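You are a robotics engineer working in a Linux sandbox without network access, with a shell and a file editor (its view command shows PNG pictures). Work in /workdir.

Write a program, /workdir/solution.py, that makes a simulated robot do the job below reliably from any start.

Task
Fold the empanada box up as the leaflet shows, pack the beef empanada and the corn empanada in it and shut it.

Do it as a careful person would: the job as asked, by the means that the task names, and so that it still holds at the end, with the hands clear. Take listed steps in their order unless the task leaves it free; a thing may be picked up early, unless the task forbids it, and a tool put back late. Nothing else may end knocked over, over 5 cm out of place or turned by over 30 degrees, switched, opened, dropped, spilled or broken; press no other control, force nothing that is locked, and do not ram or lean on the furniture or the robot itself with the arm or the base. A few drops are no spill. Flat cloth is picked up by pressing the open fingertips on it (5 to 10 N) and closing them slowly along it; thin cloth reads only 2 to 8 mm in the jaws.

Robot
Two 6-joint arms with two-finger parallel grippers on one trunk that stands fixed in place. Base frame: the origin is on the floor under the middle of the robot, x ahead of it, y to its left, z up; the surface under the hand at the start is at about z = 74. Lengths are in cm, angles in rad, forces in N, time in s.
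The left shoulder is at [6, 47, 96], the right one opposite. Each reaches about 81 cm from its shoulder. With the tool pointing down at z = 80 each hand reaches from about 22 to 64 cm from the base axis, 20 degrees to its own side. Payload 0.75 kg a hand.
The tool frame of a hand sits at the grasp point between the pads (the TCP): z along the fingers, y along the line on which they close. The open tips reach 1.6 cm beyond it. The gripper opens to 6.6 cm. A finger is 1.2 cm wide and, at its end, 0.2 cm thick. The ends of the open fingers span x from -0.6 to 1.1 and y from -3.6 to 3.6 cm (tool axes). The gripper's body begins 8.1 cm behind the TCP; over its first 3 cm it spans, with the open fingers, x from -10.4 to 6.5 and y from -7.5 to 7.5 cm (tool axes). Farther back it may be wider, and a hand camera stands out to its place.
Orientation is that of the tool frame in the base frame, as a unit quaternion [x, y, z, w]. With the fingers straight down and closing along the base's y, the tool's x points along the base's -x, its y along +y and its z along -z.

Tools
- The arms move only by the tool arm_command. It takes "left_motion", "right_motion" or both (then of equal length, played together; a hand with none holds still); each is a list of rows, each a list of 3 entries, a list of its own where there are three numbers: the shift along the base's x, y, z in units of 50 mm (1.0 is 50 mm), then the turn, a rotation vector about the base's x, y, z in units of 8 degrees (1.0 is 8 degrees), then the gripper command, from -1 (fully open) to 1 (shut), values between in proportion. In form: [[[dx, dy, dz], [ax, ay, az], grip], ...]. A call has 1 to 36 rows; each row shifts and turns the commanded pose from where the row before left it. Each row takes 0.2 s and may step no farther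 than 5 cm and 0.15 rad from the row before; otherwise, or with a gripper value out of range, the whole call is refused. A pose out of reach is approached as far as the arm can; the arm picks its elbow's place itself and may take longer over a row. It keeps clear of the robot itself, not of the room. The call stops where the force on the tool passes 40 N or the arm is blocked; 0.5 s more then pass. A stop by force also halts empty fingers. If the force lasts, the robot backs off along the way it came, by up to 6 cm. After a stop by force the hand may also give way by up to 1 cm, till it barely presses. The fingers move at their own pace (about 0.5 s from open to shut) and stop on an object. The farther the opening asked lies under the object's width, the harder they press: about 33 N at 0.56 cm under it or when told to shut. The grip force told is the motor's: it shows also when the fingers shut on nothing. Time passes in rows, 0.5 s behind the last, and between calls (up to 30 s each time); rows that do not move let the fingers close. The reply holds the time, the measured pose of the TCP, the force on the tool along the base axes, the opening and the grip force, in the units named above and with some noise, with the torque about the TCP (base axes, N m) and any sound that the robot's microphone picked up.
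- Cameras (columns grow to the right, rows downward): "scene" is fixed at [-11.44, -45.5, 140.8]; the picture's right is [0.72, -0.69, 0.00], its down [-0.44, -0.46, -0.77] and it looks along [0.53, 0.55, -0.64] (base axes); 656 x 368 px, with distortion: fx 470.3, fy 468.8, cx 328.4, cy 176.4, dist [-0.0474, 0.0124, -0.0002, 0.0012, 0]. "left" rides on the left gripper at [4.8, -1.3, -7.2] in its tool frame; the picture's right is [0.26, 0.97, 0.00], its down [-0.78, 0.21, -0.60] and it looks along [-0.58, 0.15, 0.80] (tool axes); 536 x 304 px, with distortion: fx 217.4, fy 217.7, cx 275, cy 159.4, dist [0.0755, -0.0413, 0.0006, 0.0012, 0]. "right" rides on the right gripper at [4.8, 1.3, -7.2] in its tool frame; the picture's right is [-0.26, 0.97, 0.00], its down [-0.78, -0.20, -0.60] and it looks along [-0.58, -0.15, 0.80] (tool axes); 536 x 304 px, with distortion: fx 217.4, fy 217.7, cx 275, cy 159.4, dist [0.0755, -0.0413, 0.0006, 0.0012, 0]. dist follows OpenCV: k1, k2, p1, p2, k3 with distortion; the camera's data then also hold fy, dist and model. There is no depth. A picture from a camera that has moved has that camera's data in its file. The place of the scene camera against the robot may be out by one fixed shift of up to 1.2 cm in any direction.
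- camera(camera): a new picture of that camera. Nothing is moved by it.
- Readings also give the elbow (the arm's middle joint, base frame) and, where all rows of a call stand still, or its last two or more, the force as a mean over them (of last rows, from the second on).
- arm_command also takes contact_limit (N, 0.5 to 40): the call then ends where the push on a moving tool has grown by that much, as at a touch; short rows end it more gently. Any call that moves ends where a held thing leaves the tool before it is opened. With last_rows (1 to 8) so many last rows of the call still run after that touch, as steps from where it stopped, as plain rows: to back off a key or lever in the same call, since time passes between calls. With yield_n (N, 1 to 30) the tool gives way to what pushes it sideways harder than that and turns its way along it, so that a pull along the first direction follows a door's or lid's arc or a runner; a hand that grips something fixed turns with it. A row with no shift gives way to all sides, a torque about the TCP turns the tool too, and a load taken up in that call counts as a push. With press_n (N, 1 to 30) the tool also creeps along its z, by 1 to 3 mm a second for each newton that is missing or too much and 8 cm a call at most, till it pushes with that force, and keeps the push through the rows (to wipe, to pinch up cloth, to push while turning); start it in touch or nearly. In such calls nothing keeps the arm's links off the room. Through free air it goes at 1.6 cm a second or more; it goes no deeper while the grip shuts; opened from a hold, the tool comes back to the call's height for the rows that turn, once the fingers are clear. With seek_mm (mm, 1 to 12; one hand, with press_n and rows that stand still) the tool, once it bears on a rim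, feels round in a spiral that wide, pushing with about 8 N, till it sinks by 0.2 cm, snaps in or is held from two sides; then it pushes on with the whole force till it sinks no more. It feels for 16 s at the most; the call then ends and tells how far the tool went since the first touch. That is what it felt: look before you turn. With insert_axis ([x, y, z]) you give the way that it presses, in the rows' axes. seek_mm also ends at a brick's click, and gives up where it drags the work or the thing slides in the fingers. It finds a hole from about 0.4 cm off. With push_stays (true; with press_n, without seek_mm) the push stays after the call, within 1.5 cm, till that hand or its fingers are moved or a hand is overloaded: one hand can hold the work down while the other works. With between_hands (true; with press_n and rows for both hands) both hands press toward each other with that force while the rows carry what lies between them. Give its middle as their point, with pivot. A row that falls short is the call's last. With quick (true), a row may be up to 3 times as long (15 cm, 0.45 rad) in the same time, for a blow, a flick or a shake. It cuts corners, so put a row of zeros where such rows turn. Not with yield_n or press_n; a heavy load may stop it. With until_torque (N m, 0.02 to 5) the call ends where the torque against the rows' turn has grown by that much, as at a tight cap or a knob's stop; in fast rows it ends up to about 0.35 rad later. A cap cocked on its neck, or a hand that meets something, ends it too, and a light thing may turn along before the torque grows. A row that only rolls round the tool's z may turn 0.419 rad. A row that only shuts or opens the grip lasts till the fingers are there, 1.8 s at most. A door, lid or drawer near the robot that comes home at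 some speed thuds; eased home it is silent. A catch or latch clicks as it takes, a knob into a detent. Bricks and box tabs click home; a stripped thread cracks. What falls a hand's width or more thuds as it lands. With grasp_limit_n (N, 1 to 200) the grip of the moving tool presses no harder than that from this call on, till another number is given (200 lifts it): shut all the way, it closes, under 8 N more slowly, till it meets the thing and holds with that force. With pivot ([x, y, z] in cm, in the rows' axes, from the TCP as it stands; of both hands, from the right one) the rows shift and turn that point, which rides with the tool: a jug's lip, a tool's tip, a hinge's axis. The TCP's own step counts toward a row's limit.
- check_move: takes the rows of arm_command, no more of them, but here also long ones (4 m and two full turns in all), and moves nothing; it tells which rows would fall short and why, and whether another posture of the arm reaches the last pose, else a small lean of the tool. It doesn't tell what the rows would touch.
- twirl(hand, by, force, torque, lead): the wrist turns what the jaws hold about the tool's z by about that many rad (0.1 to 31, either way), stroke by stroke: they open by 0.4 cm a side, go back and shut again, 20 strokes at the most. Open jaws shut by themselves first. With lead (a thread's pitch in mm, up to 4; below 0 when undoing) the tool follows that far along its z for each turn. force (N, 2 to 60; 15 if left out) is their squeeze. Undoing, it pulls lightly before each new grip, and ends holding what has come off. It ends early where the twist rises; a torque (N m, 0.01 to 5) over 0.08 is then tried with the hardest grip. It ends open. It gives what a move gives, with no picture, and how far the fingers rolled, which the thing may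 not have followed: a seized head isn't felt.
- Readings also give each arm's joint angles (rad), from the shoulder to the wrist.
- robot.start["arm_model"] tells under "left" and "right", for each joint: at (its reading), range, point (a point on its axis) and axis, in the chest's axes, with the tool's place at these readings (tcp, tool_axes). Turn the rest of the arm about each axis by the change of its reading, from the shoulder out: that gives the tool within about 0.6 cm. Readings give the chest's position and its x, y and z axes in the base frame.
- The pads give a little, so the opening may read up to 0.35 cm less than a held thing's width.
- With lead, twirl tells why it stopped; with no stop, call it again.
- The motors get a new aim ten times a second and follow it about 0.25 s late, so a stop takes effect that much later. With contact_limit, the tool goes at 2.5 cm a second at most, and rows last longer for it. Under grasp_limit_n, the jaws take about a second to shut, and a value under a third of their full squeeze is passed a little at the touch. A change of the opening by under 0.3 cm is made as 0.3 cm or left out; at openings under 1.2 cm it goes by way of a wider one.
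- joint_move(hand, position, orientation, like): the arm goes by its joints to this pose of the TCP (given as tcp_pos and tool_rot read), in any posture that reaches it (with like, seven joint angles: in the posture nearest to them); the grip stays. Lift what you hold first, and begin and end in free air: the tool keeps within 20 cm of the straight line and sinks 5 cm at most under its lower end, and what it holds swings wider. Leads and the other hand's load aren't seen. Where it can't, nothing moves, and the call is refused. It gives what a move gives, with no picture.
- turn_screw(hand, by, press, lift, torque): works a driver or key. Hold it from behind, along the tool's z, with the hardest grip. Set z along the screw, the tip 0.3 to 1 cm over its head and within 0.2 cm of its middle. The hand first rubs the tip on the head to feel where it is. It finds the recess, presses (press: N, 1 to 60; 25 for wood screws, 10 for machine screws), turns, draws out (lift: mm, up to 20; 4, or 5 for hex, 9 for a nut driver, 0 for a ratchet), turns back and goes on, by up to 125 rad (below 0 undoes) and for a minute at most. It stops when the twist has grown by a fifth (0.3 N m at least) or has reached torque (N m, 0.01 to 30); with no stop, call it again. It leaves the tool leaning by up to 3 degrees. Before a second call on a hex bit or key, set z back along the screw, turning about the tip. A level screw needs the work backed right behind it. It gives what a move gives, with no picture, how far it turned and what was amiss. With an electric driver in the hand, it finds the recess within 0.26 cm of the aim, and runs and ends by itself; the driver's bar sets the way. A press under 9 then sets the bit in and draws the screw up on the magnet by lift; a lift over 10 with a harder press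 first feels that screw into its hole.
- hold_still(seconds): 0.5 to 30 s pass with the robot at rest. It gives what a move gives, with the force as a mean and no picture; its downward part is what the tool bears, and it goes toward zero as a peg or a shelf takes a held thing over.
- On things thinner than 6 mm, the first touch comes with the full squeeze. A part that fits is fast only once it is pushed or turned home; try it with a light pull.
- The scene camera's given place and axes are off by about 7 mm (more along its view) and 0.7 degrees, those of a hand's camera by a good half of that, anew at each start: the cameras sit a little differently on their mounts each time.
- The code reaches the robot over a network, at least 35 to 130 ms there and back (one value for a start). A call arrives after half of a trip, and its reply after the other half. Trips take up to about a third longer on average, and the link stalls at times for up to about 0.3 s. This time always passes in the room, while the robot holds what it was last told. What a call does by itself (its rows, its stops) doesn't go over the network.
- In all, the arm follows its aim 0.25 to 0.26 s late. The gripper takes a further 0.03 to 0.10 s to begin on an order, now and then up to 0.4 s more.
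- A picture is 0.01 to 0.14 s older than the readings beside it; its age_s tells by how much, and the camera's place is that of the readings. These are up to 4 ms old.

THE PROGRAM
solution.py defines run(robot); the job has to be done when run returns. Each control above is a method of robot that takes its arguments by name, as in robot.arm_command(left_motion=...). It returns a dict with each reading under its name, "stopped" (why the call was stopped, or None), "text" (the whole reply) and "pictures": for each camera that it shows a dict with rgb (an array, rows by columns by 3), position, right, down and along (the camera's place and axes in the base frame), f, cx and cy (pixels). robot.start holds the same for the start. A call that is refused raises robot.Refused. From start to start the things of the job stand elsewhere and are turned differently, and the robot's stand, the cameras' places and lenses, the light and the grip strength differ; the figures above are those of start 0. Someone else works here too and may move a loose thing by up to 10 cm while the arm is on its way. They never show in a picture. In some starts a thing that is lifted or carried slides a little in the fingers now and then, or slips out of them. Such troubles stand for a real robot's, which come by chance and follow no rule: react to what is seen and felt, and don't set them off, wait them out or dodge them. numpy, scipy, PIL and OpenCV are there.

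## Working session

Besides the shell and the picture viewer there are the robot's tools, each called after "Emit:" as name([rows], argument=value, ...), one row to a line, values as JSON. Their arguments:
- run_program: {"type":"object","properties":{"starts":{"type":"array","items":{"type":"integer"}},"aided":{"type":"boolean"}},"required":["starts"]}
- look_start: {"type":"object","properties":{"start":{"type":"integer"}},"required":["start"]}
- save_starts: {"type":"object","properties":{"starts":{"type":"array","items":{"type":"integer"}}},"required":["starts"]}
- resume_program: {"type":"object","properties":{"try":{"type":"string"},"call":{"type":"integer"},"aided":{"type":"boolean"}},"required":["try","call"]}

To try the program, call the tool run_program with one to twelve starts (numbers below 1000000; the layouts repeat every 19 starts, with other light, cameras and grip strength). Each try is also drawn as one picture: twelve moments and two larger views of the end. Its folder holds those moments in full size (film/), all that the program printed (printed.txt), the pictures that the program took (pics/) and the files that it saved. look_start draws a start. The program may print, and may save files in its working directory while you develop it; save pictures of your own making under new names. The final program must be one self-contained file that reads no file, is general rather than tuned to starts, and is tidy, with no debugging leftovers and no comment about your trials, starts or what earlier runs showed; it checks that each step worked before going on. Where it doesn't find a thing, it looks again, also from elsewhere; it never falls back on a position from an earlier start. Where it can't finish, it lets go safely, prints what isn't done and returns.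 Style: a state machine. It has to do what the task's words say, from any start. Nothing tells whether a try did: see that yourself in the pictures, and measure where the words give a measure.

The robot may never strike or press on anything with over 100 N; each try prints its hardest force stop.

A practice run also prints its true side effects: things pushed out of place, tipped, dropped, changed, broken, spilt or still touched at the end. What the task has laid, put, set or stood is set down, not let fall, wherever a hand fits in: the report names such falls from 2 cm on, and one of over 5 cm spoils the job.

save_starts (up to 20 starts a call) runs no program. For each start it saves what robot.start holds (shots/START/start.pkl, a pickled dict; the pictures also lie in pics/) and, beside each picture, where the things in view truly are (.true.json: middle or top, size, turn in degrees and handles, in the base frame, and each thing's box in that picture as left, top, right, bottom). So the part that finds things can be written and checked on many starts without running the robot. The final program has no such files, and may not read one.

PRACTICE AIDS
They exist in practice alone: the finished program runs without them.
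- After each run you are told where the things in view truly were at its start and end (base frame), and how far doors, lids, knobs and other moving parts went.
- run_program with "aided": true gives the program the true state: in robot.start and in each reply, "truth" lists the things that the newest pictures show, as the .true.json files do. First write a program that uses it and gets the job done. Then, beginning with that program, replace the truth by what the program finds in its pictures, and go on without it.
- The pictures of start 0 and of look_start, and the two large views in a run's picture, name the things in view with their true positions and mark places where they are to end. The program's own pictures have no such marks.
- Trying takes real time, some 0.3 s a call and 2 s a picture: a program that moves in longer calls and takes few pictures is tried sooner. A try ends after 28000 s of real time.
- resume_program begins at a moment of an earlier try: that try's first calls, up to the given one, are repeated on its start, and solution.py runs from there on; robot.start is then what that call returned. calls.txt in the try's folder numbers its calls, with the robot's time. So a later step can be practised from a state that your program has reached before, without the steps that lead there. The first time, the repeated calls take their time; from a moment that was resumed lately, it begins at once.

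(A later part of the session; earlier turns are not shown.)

View /workdir/v/a.png

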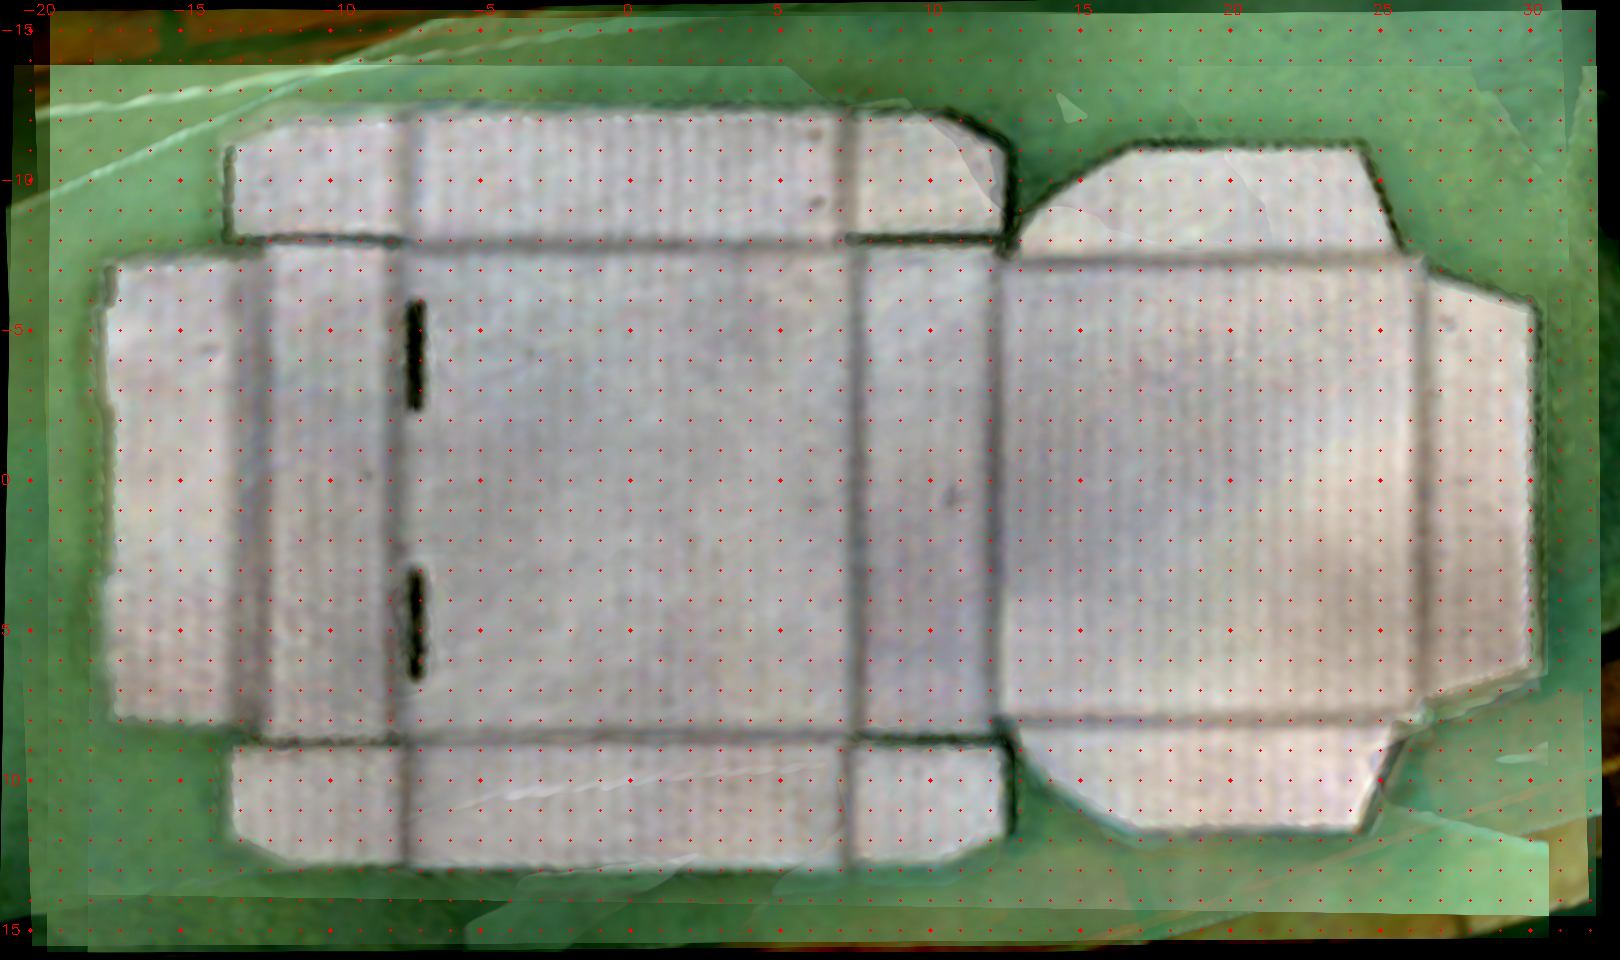

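```bash
cd /workdir && ls -la && cat ctl.py
```

```text
total 88
drwxr-xr-x  8 agent agent 4096 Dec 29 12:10 .
drwxr-xr-x 22 root  root  4096 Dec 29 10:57 ..
drwxr-xr-x  2 agent agent 4096 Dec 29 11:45 __pycache__
-rw-r--r--  1 agent agent 6277 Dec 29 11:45 ctl.py
-rw-r--r--  1 agent agent 4350 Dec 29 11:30 dev.py
-rw-r--r--  1 agent agent  946 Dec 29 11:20 geo0.py
-rw-r--r--  1 agent agent  848 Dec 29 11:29 id1.py
-rw-r--r--  1 agent agent  999 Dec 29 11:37 id2.py
-rw-r--r--  1 agent agent  572 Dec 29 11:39 id3.py
-rw-r--r--  1 agent agent 1659 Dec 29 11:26 kin.py
-rw-r--r--  1 agent agent  784 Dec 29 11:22 mont.py
drwxr-xr-x  2 agent agent 4096 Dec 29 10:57 pics
drwxr-xr-x 16 agent agent 4096 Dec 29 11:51 runs
drwxr-xr-x 21 agent agent 4096 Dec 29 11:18 shots
-rw-r--r--  1 agent agent 1114 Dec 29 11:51 solution.py
drwxr-xr-x  3 agent agent 4096 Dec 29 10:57 start0
-rw-r--r--  1 agent agent 1582 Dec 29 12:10 t1.py
drwxr-xr-x  2 agent agent 4096 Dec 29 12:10 v
-rw-r--r--  1 agent agent 1475 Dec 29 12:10 vis0.py
import numpy as np, pickle, cv2
from scipy.spatial.transform import Rotation as Rot
from kin import *
from dev import SHORT
A=lambda x:np.array(x,float)
rad=np.radians
DOWNM=np.diag([-1.,1,-1])
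def tool(az,tilt,roll=0): return Rz(rad(az))@Ry(-rad(tilt))@DOWNM@Rz(rad(roll))
def rotvec(R): return Rot.from_matrix(R).as_rotvec()
def expm(w): return Rot.from_rotvec(w).as_matrix()
def loads(h,q):
    p,R,P,Ax=chain(h,q); S,E,W=P[0],P[2],P[3]
    ms=[(0.79,S+(E-S)*0.7,1),(0.73,E+(W-E)*0.6,2),(0.85,W+R[:,2]*7.5,5)]
    return np.array([sum(m*9.81*np.dot(np.cross((c-P[j])/100,[0,0,-1]),Ax[j]) for m,c,k in ms if j<=k) for j in range(6)])
def lag(h,q):
    G=loads(h,q)
    return -G*A([0,.0029,.0024,.013,.027,0]),A([.0045,.003+.0013*abs(G[1]),.0075,.0025,.0018,.004])
KP=A([50,265,227,78,37,10.4])
class Arm:
    def __init__(s,h): s.h=h; s.f=np.zeros(3); s.at=A([0,0,1.6]); s.o=np.zeros(6); s.res=np.zeros(6); s.g=-1.0
    def read(s,r):
        h=s.h; s.p=A(r[h+'_tcp_pos']); s.R=Rot.from_quat(r[h+'_tool_rot']).as_matrix(); s.q=qread(r,h); s.F=A(r[h+'_ft_force']); s.open=r[h+'_opening']
    def sync(s):
        "take the measured pose as the present aim"
        s.ap,s.aR=s.p,s.R; s.aq=ik(s.h,s.p,s.R,s.q)
        if s.aq is None: s.aq=s.q
        b,db=lag(s.h,s.aq); qc=ik(s.h,s.cp,s.cR,s.q); e=qc-s.aq-b; s.f=np.zeros(3)
        s.o=np.clip(e/db,-1,1); s.res=e-db*s.o
    def rows(s,path):
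        out=[]
        for p,R,g,f in path:
            q=ik(s.h,p,R,s.aq)
            if q is None: raise Exception(f'{s.h} out of reach {p}')
            dq=q-s.aq; s.o=np.clip(s.o+dq/0.001,-1,1); s.res=s.res*np.exp(-np.abs(dq)/0.02)
            b,db=lag(s.h,q); cp,cR=fk(s.h,q+b+db*s.o+s.res+jac(s.h,q,s.at)[:3].T@f/100/KP); s.f=f
            out.append([((cp-s.cp)/5).tolist(),(np.degrees(rotvec(cR@s.cR.T))/8).tolist(),float(g)])
            s.cp,s.cR,s.ap,s.aR,s.aq,s.g=cp,cR,p,R,q,g
        return out
    def tip(s,piv): return s.p+s.R@A(piv)
    def aim(s,piv): return s.ap+s.aR@A(piv)
class Ctl:
    def __init__(s,robot,resume=None):
        s.robot=robot; s.f=open('log.txt','w'); s.n=0; s.T={}; s.rec=[]; s.quiet=False
        s.L,s.Rr=Arm('left'),Arm('right'); s.arms={'left':s.L,'right':s.Rr}; s.take(robot.start); s.n=0; s.snaps={}
        if resume:
            import glob
            s.snaps={k:v for k,v in pickle.load(open(glob.glob(f'/workdir/runs/{resume[0]}*')[0]+'/snaps.pkl','rb')).items() if k<=resume[1]}
            l,r,s.T=pickle.loads(s.snaps[max(s.snaps)]); s.L.__dict__.update(l); s.Rr.__dict__.update(r); s.n=resume[1]
    def snap(s):
        s.snaps[s.n]=pickle.dumps((s.L.__dict__,s.Rr.__dict__,s.T)); pickle.dump(s.snaps,open('snaps.pkl','wb'))
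    def log(s,*a): print(*a,file=s.f,flush=True)
    def take(s,r):
        s.r=r; s.n+=1
        for a in s.arms.values(): a.read(r)
        for t in r.get('truth',[]) or []: s.T[t['name']]=t
    def box(s):
        b=s.T['empanada box']; return A(b['centre'][:2]+[74.0]),Rz(rad(b['yaw']))
    def state(s,r=None):
        tr=(r or s.r).get('truth',[])
        o=' '.join(f"{SHORT[t['name']]}={t['now']:.0f}" for t in tr if t['name'] in SHORT and abs(t['now'])>0.5)
        b=[t for t in tr if t['name']=='empanada box']
        return (f"box {b[0]['centre']} y{b[0]['yaw']:.0f} t{b[0]['tilt']} " if b else 'box? ')+o
    def rep(s,tag,arms):
        o=f"{s.n} {tag}"
        for a in arms: o+=f" |{a.h[0]} e{np.round(a.ap-a.p,2).tolist()} {np.degrees(np.linalg.norm(rotvec(a.aR@a.R.T))):.1f} F{np.round(a.F).astype(int).tolist()}"+(f" o{a.open}" if 0.05<a.open<6.5 else '')
        ex=[l for l in s.r['text'].split('\n') if not l.startswith(('time_s','left_','right_','chest','left joints','right joints','stops so far'))]
        if ex or not s.quiet: s.log(o,'|',s.state(),*ex)
    def jm(s,a,p,R,like=None):
        q=ik(a.h,A(p),R,like)
        s.take(s.robot.joint_move(hand=a.h,position=A(p).tolist(),orientation=Rot.from_matrix(R).as_quat().tolist(),like=np.insert(q,2,0).tolist()))
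        a.cp,a.cR=A(p),R; a.sync(); s.snap()
    def play(s,tag,paths,**kw):
        n=max(len(p) for p in paths.values())
        paths={a:p+[p[-1]]*(n-len(p)) for a,p in paths.items()}
        full={a:a.rows(p) for a,p in paths.items()}; rows={a:[] for a in paths}
        for k in range(n):
            m=int(max(max(np.linalg.norm(r[k][0])/0.95,np.linalg.norm(r[k][1])/1.02) for r in full.values()))+1
            for a,r in full.items(): rows[a]+=[[(A(r[k][0])/m).tolist(),(A(r[k][1])/m).tolist(),r[k][2]]]*m
        n=len(rows[a])
        for i in range(0,n,36):
            s.take(s.robot.arm_command(**{a.h+'_motion':r[i:i+36] for a,r in rows.items()},**kw)); s.rep(tag,paths)
            if s.r['stopped']:
                for a in s.arms.values():
                    if hasattr(a,'cp'): a.cp,a.cR=a.p,a.R; a.sync()
                s.snap(); return False
            s.snap()
        return True
    def line(s,a,p=None,R=None,g=None,piv=(0,0,0),step=2.5,n=1,start=None,f=None):
        f0=start[3] if start else a.f; f=f0 if f is None else A(f)
        p0,R0=start[:2] if start else (a.ap,a.aR); R=R0 if R is None else R; piv=A(piv)
        u=p0+R0@piv; p=u if p is None else A(p); g=a.g if g is None else g; w=rotvec(R@R0.T)
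        n=max(n,int(np.ceil(max(np.linalg.norm(p-u)/step,np.linalg.norm(w)/0.09)))); out=[]
        for k in range(1,n+1):
            Q=expm(w*k/n)@R0; out.append((u+(p-u)*k/n-Q@piv,Q,g,f0+(f-f0)*k/n))
        return out
    def go(s,tag,a,p=None,R=None,g=None,piv=(0,0,0),step=2.5,n=1,f=None,**kw):
        return s.play(tag,{a:s.line(a,p,R,g,piv,step,n,f=f)},**kw)
    def fine(s,tag,a,p,R=None,piv=(0,0,0),tol=0.08,tries=4):
        R=a.aR if R is None else R
        for k in range(tries):
            if np.linalg.norm(a.tip(piv)-p)<tol: break
            a.sync(); s.go(tag,a,p,R,piv=piv,n=2,step=1)
    def pic(s,*cams):
        for c in cams:
            r=s.robot.camera(camera=c); s.n+=1; p=r['pictures'][c]
            for t in r.get('truth',[]) or []: s.T[t['name']]=t
            s.rec.append(dict(n=s.n,cam=c,pic=p,truth=r.get('truth'),r={k:v for k,v in s.r.items() if k not in('pictures','truth','text')}))
            cv2.imwrite(f'p{s.n:03d}_{c}.png',p['rgb'][:,:,::-1]); s.log(s.n,'pic',c,s.state(r))
        pickle.dump(s.rec,open('rec.pkl','wb'))
```

```bash
cd /workdir && cat kin.py && cat vis0.py && cat solution.py && cat runs/012_start8/solution.py
```

```text
import numpy as np
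from scipy.spatial.transform import Rotation as Rot
SIG={'left':-1.0,'right':1.0}
L1,L2,L3,OFF=30.586,30.0,19.98,0.1962
def Rz(a): c,s=np.cos(a),np.sin(a); return np.array([[c,-s,0],[s,c,0],[0,0,1.]])
def Ry(a): c,s=np.cos(a),np.sin(a); return np.array([[c,0,s],[0,1.,0],[-s,0,c]])
def Rx(a): c,s=np.cos(a),np.sin(a); return np.array([[1.,0,0],[0,c,-s],[0,s,c]])
def shoulder(h): return np.array([6.01,-47*SIG[h],96.0])
def chain(h,q):
    s=SIG[h]; R0=Rz(s*q[0]); S=shoulder(h)
    E=S+R0@Ry(q[1]+OFF)[:,2]*L1; R2=R0@Ry(q[1]+q[2]); W=E+R2[:,2]*L2
    R3=R2@Rz(s*q[3]); R4=R3@Ry(q[4]); R=R4@Rz(s*q[5])
    return W+R[:,2]*L3,R,[S,S,E,W,W,W],[np.array([0,0,s]),R0[:,1],R0[:,1],s*R2[:,2],R3[:,1],s*R[:,2]]
def fk(h,q): return chain(h,q)[:2]
def jac(h,q,pt=None):
    p,R,P,Ax=chain(h,q); p=p if pt is None else p+R@pt
    return np.array([np.r_[np.cross(a,p-o),a] for o,a in zip(P,Ax)]).T
def ik(h,p,R,like=None):
    s=SIG[h]; w=p-R[:,2]*L3-shoulder(h); psi=np.arctan2(w[1],w[0]); r=np.hypot(w[0],w[1]); d=np.hypot(r,w[2])
    if d>L1+L2-1e-6: return None
    a=np.arctan2(r,w[2]); u=a-np.arccos((L1**2+d*d-L2**2)/(2*L1*d)); f=a+np.arccos((L2**2+d*d-L1**2)/(2*L2*d))
    M=(Rz(psi)@Ry(f)).T@R
    q4=np.arccos(np.clip(M[2,2],-1,1)); q3=np.arctan2(M[1,2],M[0,2]); q5=np.arctan2(M[2,1],-M[2,0])
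    q=np.array([s*psi,u-OFF,f-u+OFF,s*q3,q4,s*q5])
    if like is not None:
        wrap=lambda x:(x+np.pi)%(2*np.pi)-np.pi
        o=q.copy(); o[3]=wrap(o[3]+np.pi); o[4]=-o[4]; o[5]=wrap(o[5]+np.pi)
        q=min((q,o),key=lambda c:np.abs(wrap(c-like)).sum())
    return q
def qread(r,h): return np.delete(np.array(r[h+'_joint angles'],float),2)
import numpy as np, cv2, pickle, json, glob
from kin import *
A=lambda x:np.array(x,float)
def camR(p):
    R=np.c_[p['right'],p['down'],p['along']]; u,_,v=np.linalg.svd(R); return u@v
def project(p,X,R=None,t=None):
    R=camR(p) if R is None else R; t=A(p['position']) if t is None else t
    c=(X-t)@R; z=np.maximum(c[...,2],1e-3); x=c[...,0]/z; y=c[...,1]/z; r=x*x+y*y; k1,k2,p1,p2,k3=p['dist']
    f=1+r*(k1+r*(k2+r*k3)); uv=np.stack([p['cx']+p['f']*(x*f+2*p1*x*y+p2*(r+2*x*x)),p['cy']+p['fy']*(y*f+p1*(r+2*y*y)+2*p2*x*y)],-1)
    uv[(r>2.3)|(c[...,2]<0.5)]=-1e4
    return uv
REF={'lid flap':(0,28.26),'lid':(0,19.3),'back wall':(0,9.92),'front wall':(0,-9.92),'left side':(-10.42,0),'right side':(10.42,0),'inner wall':(0,-15.07),'wall top':(0,-12.5),'left front ear':(-10.39,-10.18),'right front ear':(10.39,-10.18),'left back ear':(-10.39,9.85),'right back ear':(10.39,9.85),'left lid wing':(-9.42,19.6),'right lid wing':(9.42,19.6)}
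def truepose(things):
    T={t['name']:t for t in things}; a=[(0,0)];b=[T['empanada box']['centre'][:2]]
    for k,v in REF.items():
        if 'empanada box '+k in T: a.append(v); b.append(T['empanada box '+k]['centre'][:2])
    a,b=A(a),A(b); a0,b0=a-a.mean(0),b-b.mean(0); y=np.arctan2((a0[:,0]*b0[:,1]-a0[:,1]*b0[:,0]).sum(),(a0*b0).sum())
    return np.r_[b.mean(0)-Rz(y)[:2,:2]@a.mean(0),74],y
def startthings(i):
    return [t for f in glob.glob(f'/workdir/shots/{i}/pics/*.true.json') for t in json.load(open(f))['things']]
import sys; sys.path.insert(0,'/workdir')
from ctl import *
def run(robot):
    d=Ctl(robot,('012',23)); c,B=d.box(); yaw=d.T['empanada box']['yaw']; L,R=d.L,d.Rr
    P=lambda x,y,z:c+B@A([x,y,z]); TIP=(0,0,1.6); LOW=(0,-3.3,1.6); R.at=A(LOW)
    az=yaw-90; up=A([0,0,1]); u=-B[:,1]; x=-1; W=3.6; C=P(x,26.45,0.25); Rt=tool(az,35,90)
    d.quiet=True
    d.go('L rel',L,f=(0,0,0),n=2); d.go('L up',L,P(x,13.5,3),tool(az+180,42,0),piv=TIP)
    d.go('L down',L,P(x,13.5,0.7),piv=TIP,step=0.7)
    d.go('L press',L,f=(0,0,-15),n=3)
    d.quiet=False
    def arc(a0,a1,n,normal,r=2.6):
        out=[]
        for t in rad(np.linspace(a0,a1,n+1)[1:]):
            e=-u*np.cos(t)+up*np.sin(t); m=u*np.sin(t)+up*np.cos(t)
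            out.append((C+r*e-0.2*m-Rt@A(LOW),Rt,-1,m*normal))
        return out
    a0=45
    for a1,hold in ((105,0),(105,30),(105,0),(105,0),(125,0),(145,0),(160,0),(175,0),(190,0)):
        d.play(f'fold{a1}',{R:arc(a0,a1,8,1)})
        if hold: d.go('wait',R,n=100)
        if a1 in(145,175): d.pic('right')
        d.play('back',{R:arc(a1,45,8,0)})
    d.pic('right')
    d.go('wait',R,n=36)
import sys; sys.path.insert(0,'/workdir')
from ctl import *
def run(robot):
    d=Ctl(robot); c,B=d.box(); yaw=d.T['empanada box']['yaw']; L,R=d.L,d.Rr
    P=lambda x,y,z:c+B@A([x,y,z]); TIP=(0,0,1.6); LOW=(0,-3.3,1.6); R.at=A(LOW)
    az=yaw-90; up=A([0,0,1]); u=-B[:,1]; x=-1; W=3.6; C=P(x,26.45,0)
    d.jm(L,P(x,15,12),tool(az+180,30,0)); d.jm(R,P(x,29,12),tool(az,25,90))
    d.go('L above',L,P(x,18,2),g=-1,piv=TIP)
    d.go('L down',L,P(x,18,0.4),piv=TIP,step=0.7)
    d.go('L press',L,f=(0,0,-22),n=3)
    push=9
    d.go('R above',R,C-u*(W+1.3)+2*up,tool(az,20,90),-1,piv=LOW,f=(0,0,0))
    d.go('R down',R,C-u*(W+1.3)-0.1*up,piv=LOW,step=0.7)
    z=R.tip(LOW)[2]-74; d.log('z',z); C=C+z*up
    d.go('R light',R,C-u*(W+1.3),piv=LOW,step=0.7)
    d.go('R in',R,C-u*(W-0.7),piv=LOW,step=0.3)
    s=(R.tip(LOW)-C)@u+W; d.log('s',s); C=C+s*u
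    d.play('push',{R:d.line(R,C-u*W,piv=LOW,n=4,f=u*push),L:d.line(L,n=4,f=-u*push*0.5-22*up)})
    d.pic('right')
    def arc(a0,a1,n,Rt,along,normal,off=0):
        out=[]
        for t in rad(np.linspace(a0,a1,n+1)[1:]):
            e=-u*np.cos(t)+up*np.sin(t); m=u*np.sin(t)+up*np.cos(t)
            out.append((C+W*e+off*Rt[:,2]-Rt@A(LOW),Rt,-1,-e*along+m*normal*min(1,t/0.2)))
        return out
    d.play('lift',{R:arc(0,20,4,R.aR,push,3)})
    d.play('lift',{R:arc(20,35,3,R.aR,push,3)})
    d.go('rel',R,n=4,f=(0,0,0))
    d.go('R back',R,R.aim(LOW)-1.5*u,piv=LOW)
    d.pic('right')
    a0=d.T['empanada box lid flap']['now']; Rt=tool(az,35,90)
    d.go('under',R,C-u*(W+1)+0.2*up,Rt,piv=LOW,step=1)
    p=arc(a0,a0,1,Rt,0,0,off=0.9)[0]
    d.go('under',R,p[0],step=0.5)
    for a1 in (60,90,110,130,150):
        d.play(f'fold{a1}',{R:arc(a0,a1,6,Rt,1,2,off=0.9)})
        if a1 in(90,130): d.pic('right')
        d.play('back',{R:arc(a1,a1-45,5,Rt,0,0,off=0.9)}); a0=a1-45
    d.pic('right')
    d.go('wait',R,n=36)
    d.go('wait',R,n=36)
```

View /workdir/start0/pics/000_scene.png

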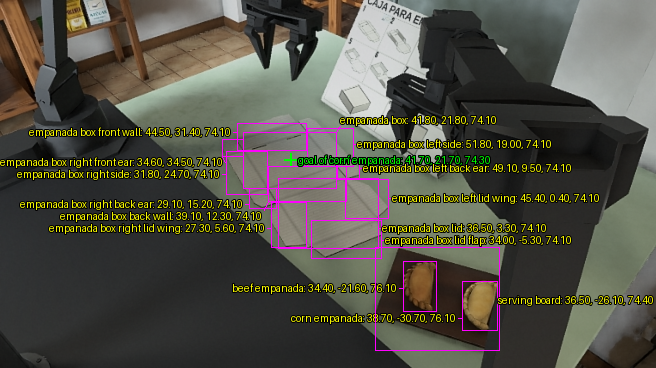

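```bash
cd /workdir && ls runs runs/006_start7 | head -80 && cat mont.py && cat dev.py | head -30 && python3 mont.py 006_start7 'p0(0|1|2).*(left|right)' 3 0.9
```

```text
runs:
002_start0
003_start7
004_start7
005_start26
005_start7
006_start15
006_start7
007_start7
008_start7
009_start7
010_start7
011_start7
012_start8
013_start8

runs/006_start7:
calls.txt
film
film.png
id.pkl
log.txt
p004_left.png
p005_right.png
p037_left.png
p038_right.png
p070_left.png
p071_right.png
p102_left.png
p103_scene.png
p105_left.png
p107_left.png
p109_left.png
p110_scene.png
p112_left.png
p114_left.png
p116_left.png
p117_scene.png
p119_left.png
p122_right.png
p124_right.png
p126_right.png
p128_right.png
p130_right.png
p132_right.png
pics
printed.txt
rec.pkl
solution.py
import sys,glob,cv2,numpy as np
d=sorted(glob.glob('/workdir/runs/*'))[-1] if sys.argv[1]=='last' else glob.glob(f'/workdir/runs/{sys.argv[1]}*')[0]
pat=sys.argv[2] if len(sys.argv)>2 else ''
cols=int(sys.argv[3]) if len(sys.argv)>3 else 3
sc=float(sys.argv[4]) if len(sys.argv)>4 else 1
fs=sorted(glob.glob(d+'/p[0-9]*.png'))
import re
fs=[f for f in fs if re.search(pat,f.split('/')[-1])]
ims=[]
for f in fs:
    m=cv2.resize(cv2.imread(f),(int(536*sc),int(304*sc)),interpolation=cv2.INTER_CUBIC if sc>1 else cv2.INTER_AREA); cv2.putText(m,f.split('/')[-1][1:-4],(3,15),0,0.55,(0,255,255),1); ims.append(m)
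while len(ims)%cols: ims.append(np.zeros_like(ims[0]))
cv2.imwrite('/workdir/v/a.png',np.vstack([np.hstack(ims[i:i+cols]) for i in range(0,len(ims),cols)])); print(d,len(fs))
import numpy as np, json, os, pickle, cv2
from scipy.spatial.transform import Rotation as Rot
DOWN=Rot.from_quat([0,1,0,0])
rx=lambda a:Rot.from_euler('x',a,degrees=True)
ry=lambda a:Rot.from_euler('y',a,degrees=True)
rz=lambda a:Rot.from_euler('z',a,degrees=True)
A=np.array
SHORT={'empanada box '+k:v for k,v in {'left side':'Ls','right side':'Rs','left front ear':'Lfe','right front ear':'Rfe','left back ear':'Lbe','right back ear':'Rbe','front wall':'Fw','wall top':'Wt','inner wall':'Iw','back wall':'Bw','lid':'Lid','lid flap':'Flap','left lid wing':'Lw','right lid wing':'Rw'}.items()}
def tool(az,tilt,roll=0):
    "fingers lean toward azimuth az by tilt; roll 0: tool x (small camera) is on the trailing/lower side"
    return rz(az)*ry(-tilt)*DOWN*rz(roll)
class Dev:
    def __init__(s,robot):
        s.robot=robot; s.r=robot.start; s.f=open('log.txt','w'); s.n=0
        s.cmd={h:s.meas(h) for h in('left','right')}
        s.g={h:1-2*s.r[h+'_opening']/6.6 for h in('left','right')}
        for h in s.g: s.g[h]=float(np.clip(s.g[h],-1,1))
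        s.T={}; s.upd(s.r); s.rec=[]
    def log(s,*a): print(*a,file=s.f,flush=True)
    def upd(s,r):
        for t in r.get('truth',[]) or []: s.T[t['name']]=t
    def meas(s,h): return A(s.r[h+'_tcp_pos']),Rot.from_quat(s.r[h+'_tool_rot'])
    def box(s):
        b=s.T['empanada box']; return A(b['centre'][:2]+[74.0]),rz(b['yaw'])
    def state(s,r=None):
        tr=(r or s.r).get('truth',[])
        o=' '.join(f"{SHORT[t['name']]}={t['now']:.0f}" for t in tr if t['name'] in SHORT and abs(t['now'])>0.5)
        b=[t for t in tr if t['name']=='empanada box']
        return (f"box {b[0]['centre']} y{b[0]['yaw']:.0f} t{b[0]['tilt']} " if b else 'box? ')+o
    def rep(s,tag,hs):
/workdir/runs/006_start7 2
```

View /workdir/v/a.png

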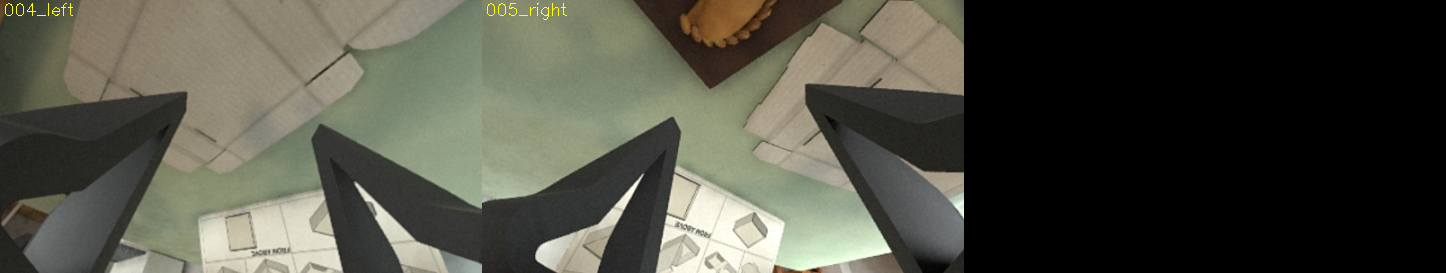

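```bash
cd /workdir && python3 mont.py 006_start7 'p1[0-3].*(left|right)' 3 0.9; cat runs/006_start7/solution.py; python3 -c "
import pickle
r=pickle.load(open('runs/006_start7/rec.pkl','rb'))
print(len(r), r[0].keys(), {k:v for k,v in r[0]['pic'].items() if k!='rgb'}, r[0]['r'].keys())
print(r[0]['truth'][:3])
"
```

```text
/workdir/runs/006_start7 14
import sys; sys.path.insert(0,'/workdir')
from dev import *
from kin import *
def run(robot):
    d=Dev(robot); rng=np.random.default_rng(1); out=[]
    H=('left','right')
    def step(qs,n):
        paths={}
        for h in H:
            p,R=fk(h,qs[h]); paths[h]=d.line(h,p,Rot.from_matrix(R),-1,n)
        d.play('m',paths); out.append((dict(qs),n,{k:v for k,v in d.r.items() if k not in('pictures','truth','text')}))
    for base in ({'left':([36,16,90],tool(-50,10)),'right':([36,-16,90],tool(50,10))},{'left':([42,14,88],tool(-80,35,-90)),'right':([42,-8,88],tool(80,35,90))},{'left':([30,28,92],tool(-50,0,-60)),'right':([30,-28,92],tool(50,0,60))}):
        q0={h:ik(h,A(base[h][0],float),base[h][1].as_matrix()) for h in H}
        for h in H: d.jm(h,*base[h],like=q0[h])
        step(q0,2); d.pic('left','right')
        for k in range(24):
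            amp=[0.04,0.02,0.04][k%3]
            step({h:q0[h]+rng.uniform(-amp,amp,6) for h in H},[2,5][k%2])
            if k%6==0: step(out[-1][0],2)
    pickle.dump(out,open('id.pkl','wb'))
    c,B=d.box()
    d.jm('right',[30,-35,100],tool(30,0))
    for k,(off,az,t,roll) in enumerate([((0,4,26),-50,0,0),((0,4,20),-50,15,-60),((0,8,22),-50,-10,60),((5,14,18),-70,25,-90),((-4,0,16),-60,20,0),((2,10,24),-20,10,120),((0,22,20),0,0,0),((0,22,14),0,0,180-60)]):
        d.jm('left',c+A(off),tool(az,t,roll)); d.pic('left','scene') if k%3==0 else d.pic('left')
    d.jm('left',[30,45,100],tool(-30,0))
    for k,(off,az,t,roll) in enumerate([((0,-6,26),50,10,0),((0,-6,20),50,15,60),((0,-8,22),50,5,-60),((3,-10,18),70,25,90),((-4,-4,16),60,20,0),((0,0,24),70,35,0)]):
        d.jm('right',c+A(off),tool(az,t,roll)); d.pic('right')
23 dict_keys(['n', 'cam', 'pic', 'truth', 'r']) {'position': array([30.93, 19.75, 95.25]), 'right': array([ 0.5801,  0.8137, -0.0377]), 'down': array([ 0.5967, -0.393 ,  0.6996]), 'along': array([ 0.5545, -0.4283, -0.7135]), 'f': 217.4, 'cx': 275.0, 'cy': 159.4, 'fy': 217.7, 'dist': array([ 0.0755, -0.0413,  0.0006,  0.0012,  0.    ]), 'model': 'radial', 'age_s': 0.109} dict_keys(['stopped', 'time_s', 'left_tcp_pos', 'left_tool_rot', 'left_ft_force', 'left_mean force', 'left_moment', 'left_opening', 'left_finger_force', 'left_joint angles', 'left_elbow', 'right_tcp_pos', 'right_tool_rot', 'right_ft_force', 'right_mean force', 'right_moment', 'right_opening', 'right_finger_force', 'right_joint angles', 'right_elbow', "left joints allow a turn about the tool's z of", "right joints allow a turn about the tool's z of", 'chest position', 'chest axes'])
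[{'name': 'empanada box', 'centre': [35.9, 8.4, 74.1], 'size': [16.3, 15.3, 0.3], 'yaw': 9.0, 'tilt': 0, 'foot_top_z': [74.0, 74.3]}, {'name': 'beef empanada', 'centre': [34.5, -17.4, 76.1], 'size': [9.4, 4.4, 2.5], 'yaw': -12.0, 'tilt': 0, 'foot_top_z': [74.8, 77.3]}, {'name': 'empanada box inside', 'top': [35.9, 8.6, 74.3], 'size': [13.6, 11.6], 'yaw': 9.0}]
```

View /workdir/v/a.png

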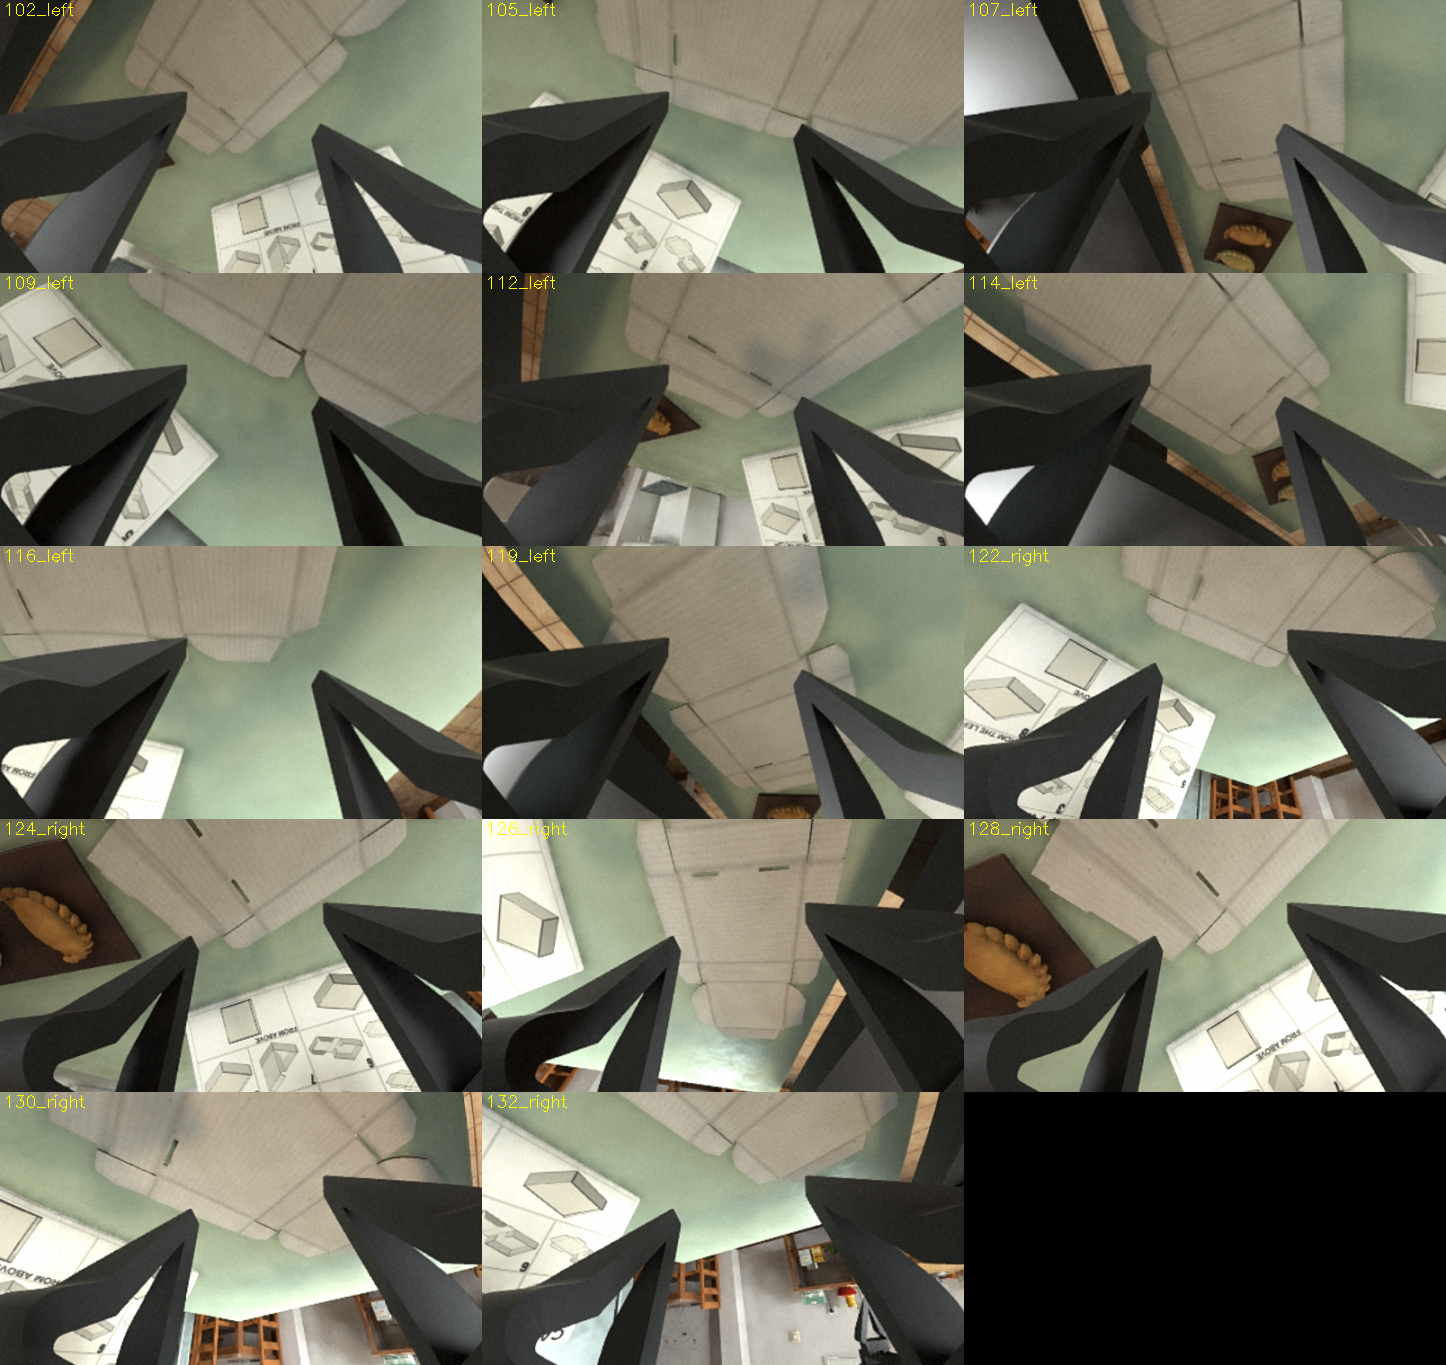

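```bash
cd /workdir && python3 mont.py 013 '' 3 0.9; ls runs/013_start8/film; cat runs/013_start8/printed.txt | tail -20
```

```text
/workdir/runs/013_start8 3
00_0s.png
01_6s.png
02_17s.png
03_23s.png
04_35s.png
05_48s.png
06_62s.png
07_68s.png
08_81s.png
09_88s.png
10_102s.png
11_102s.png
```

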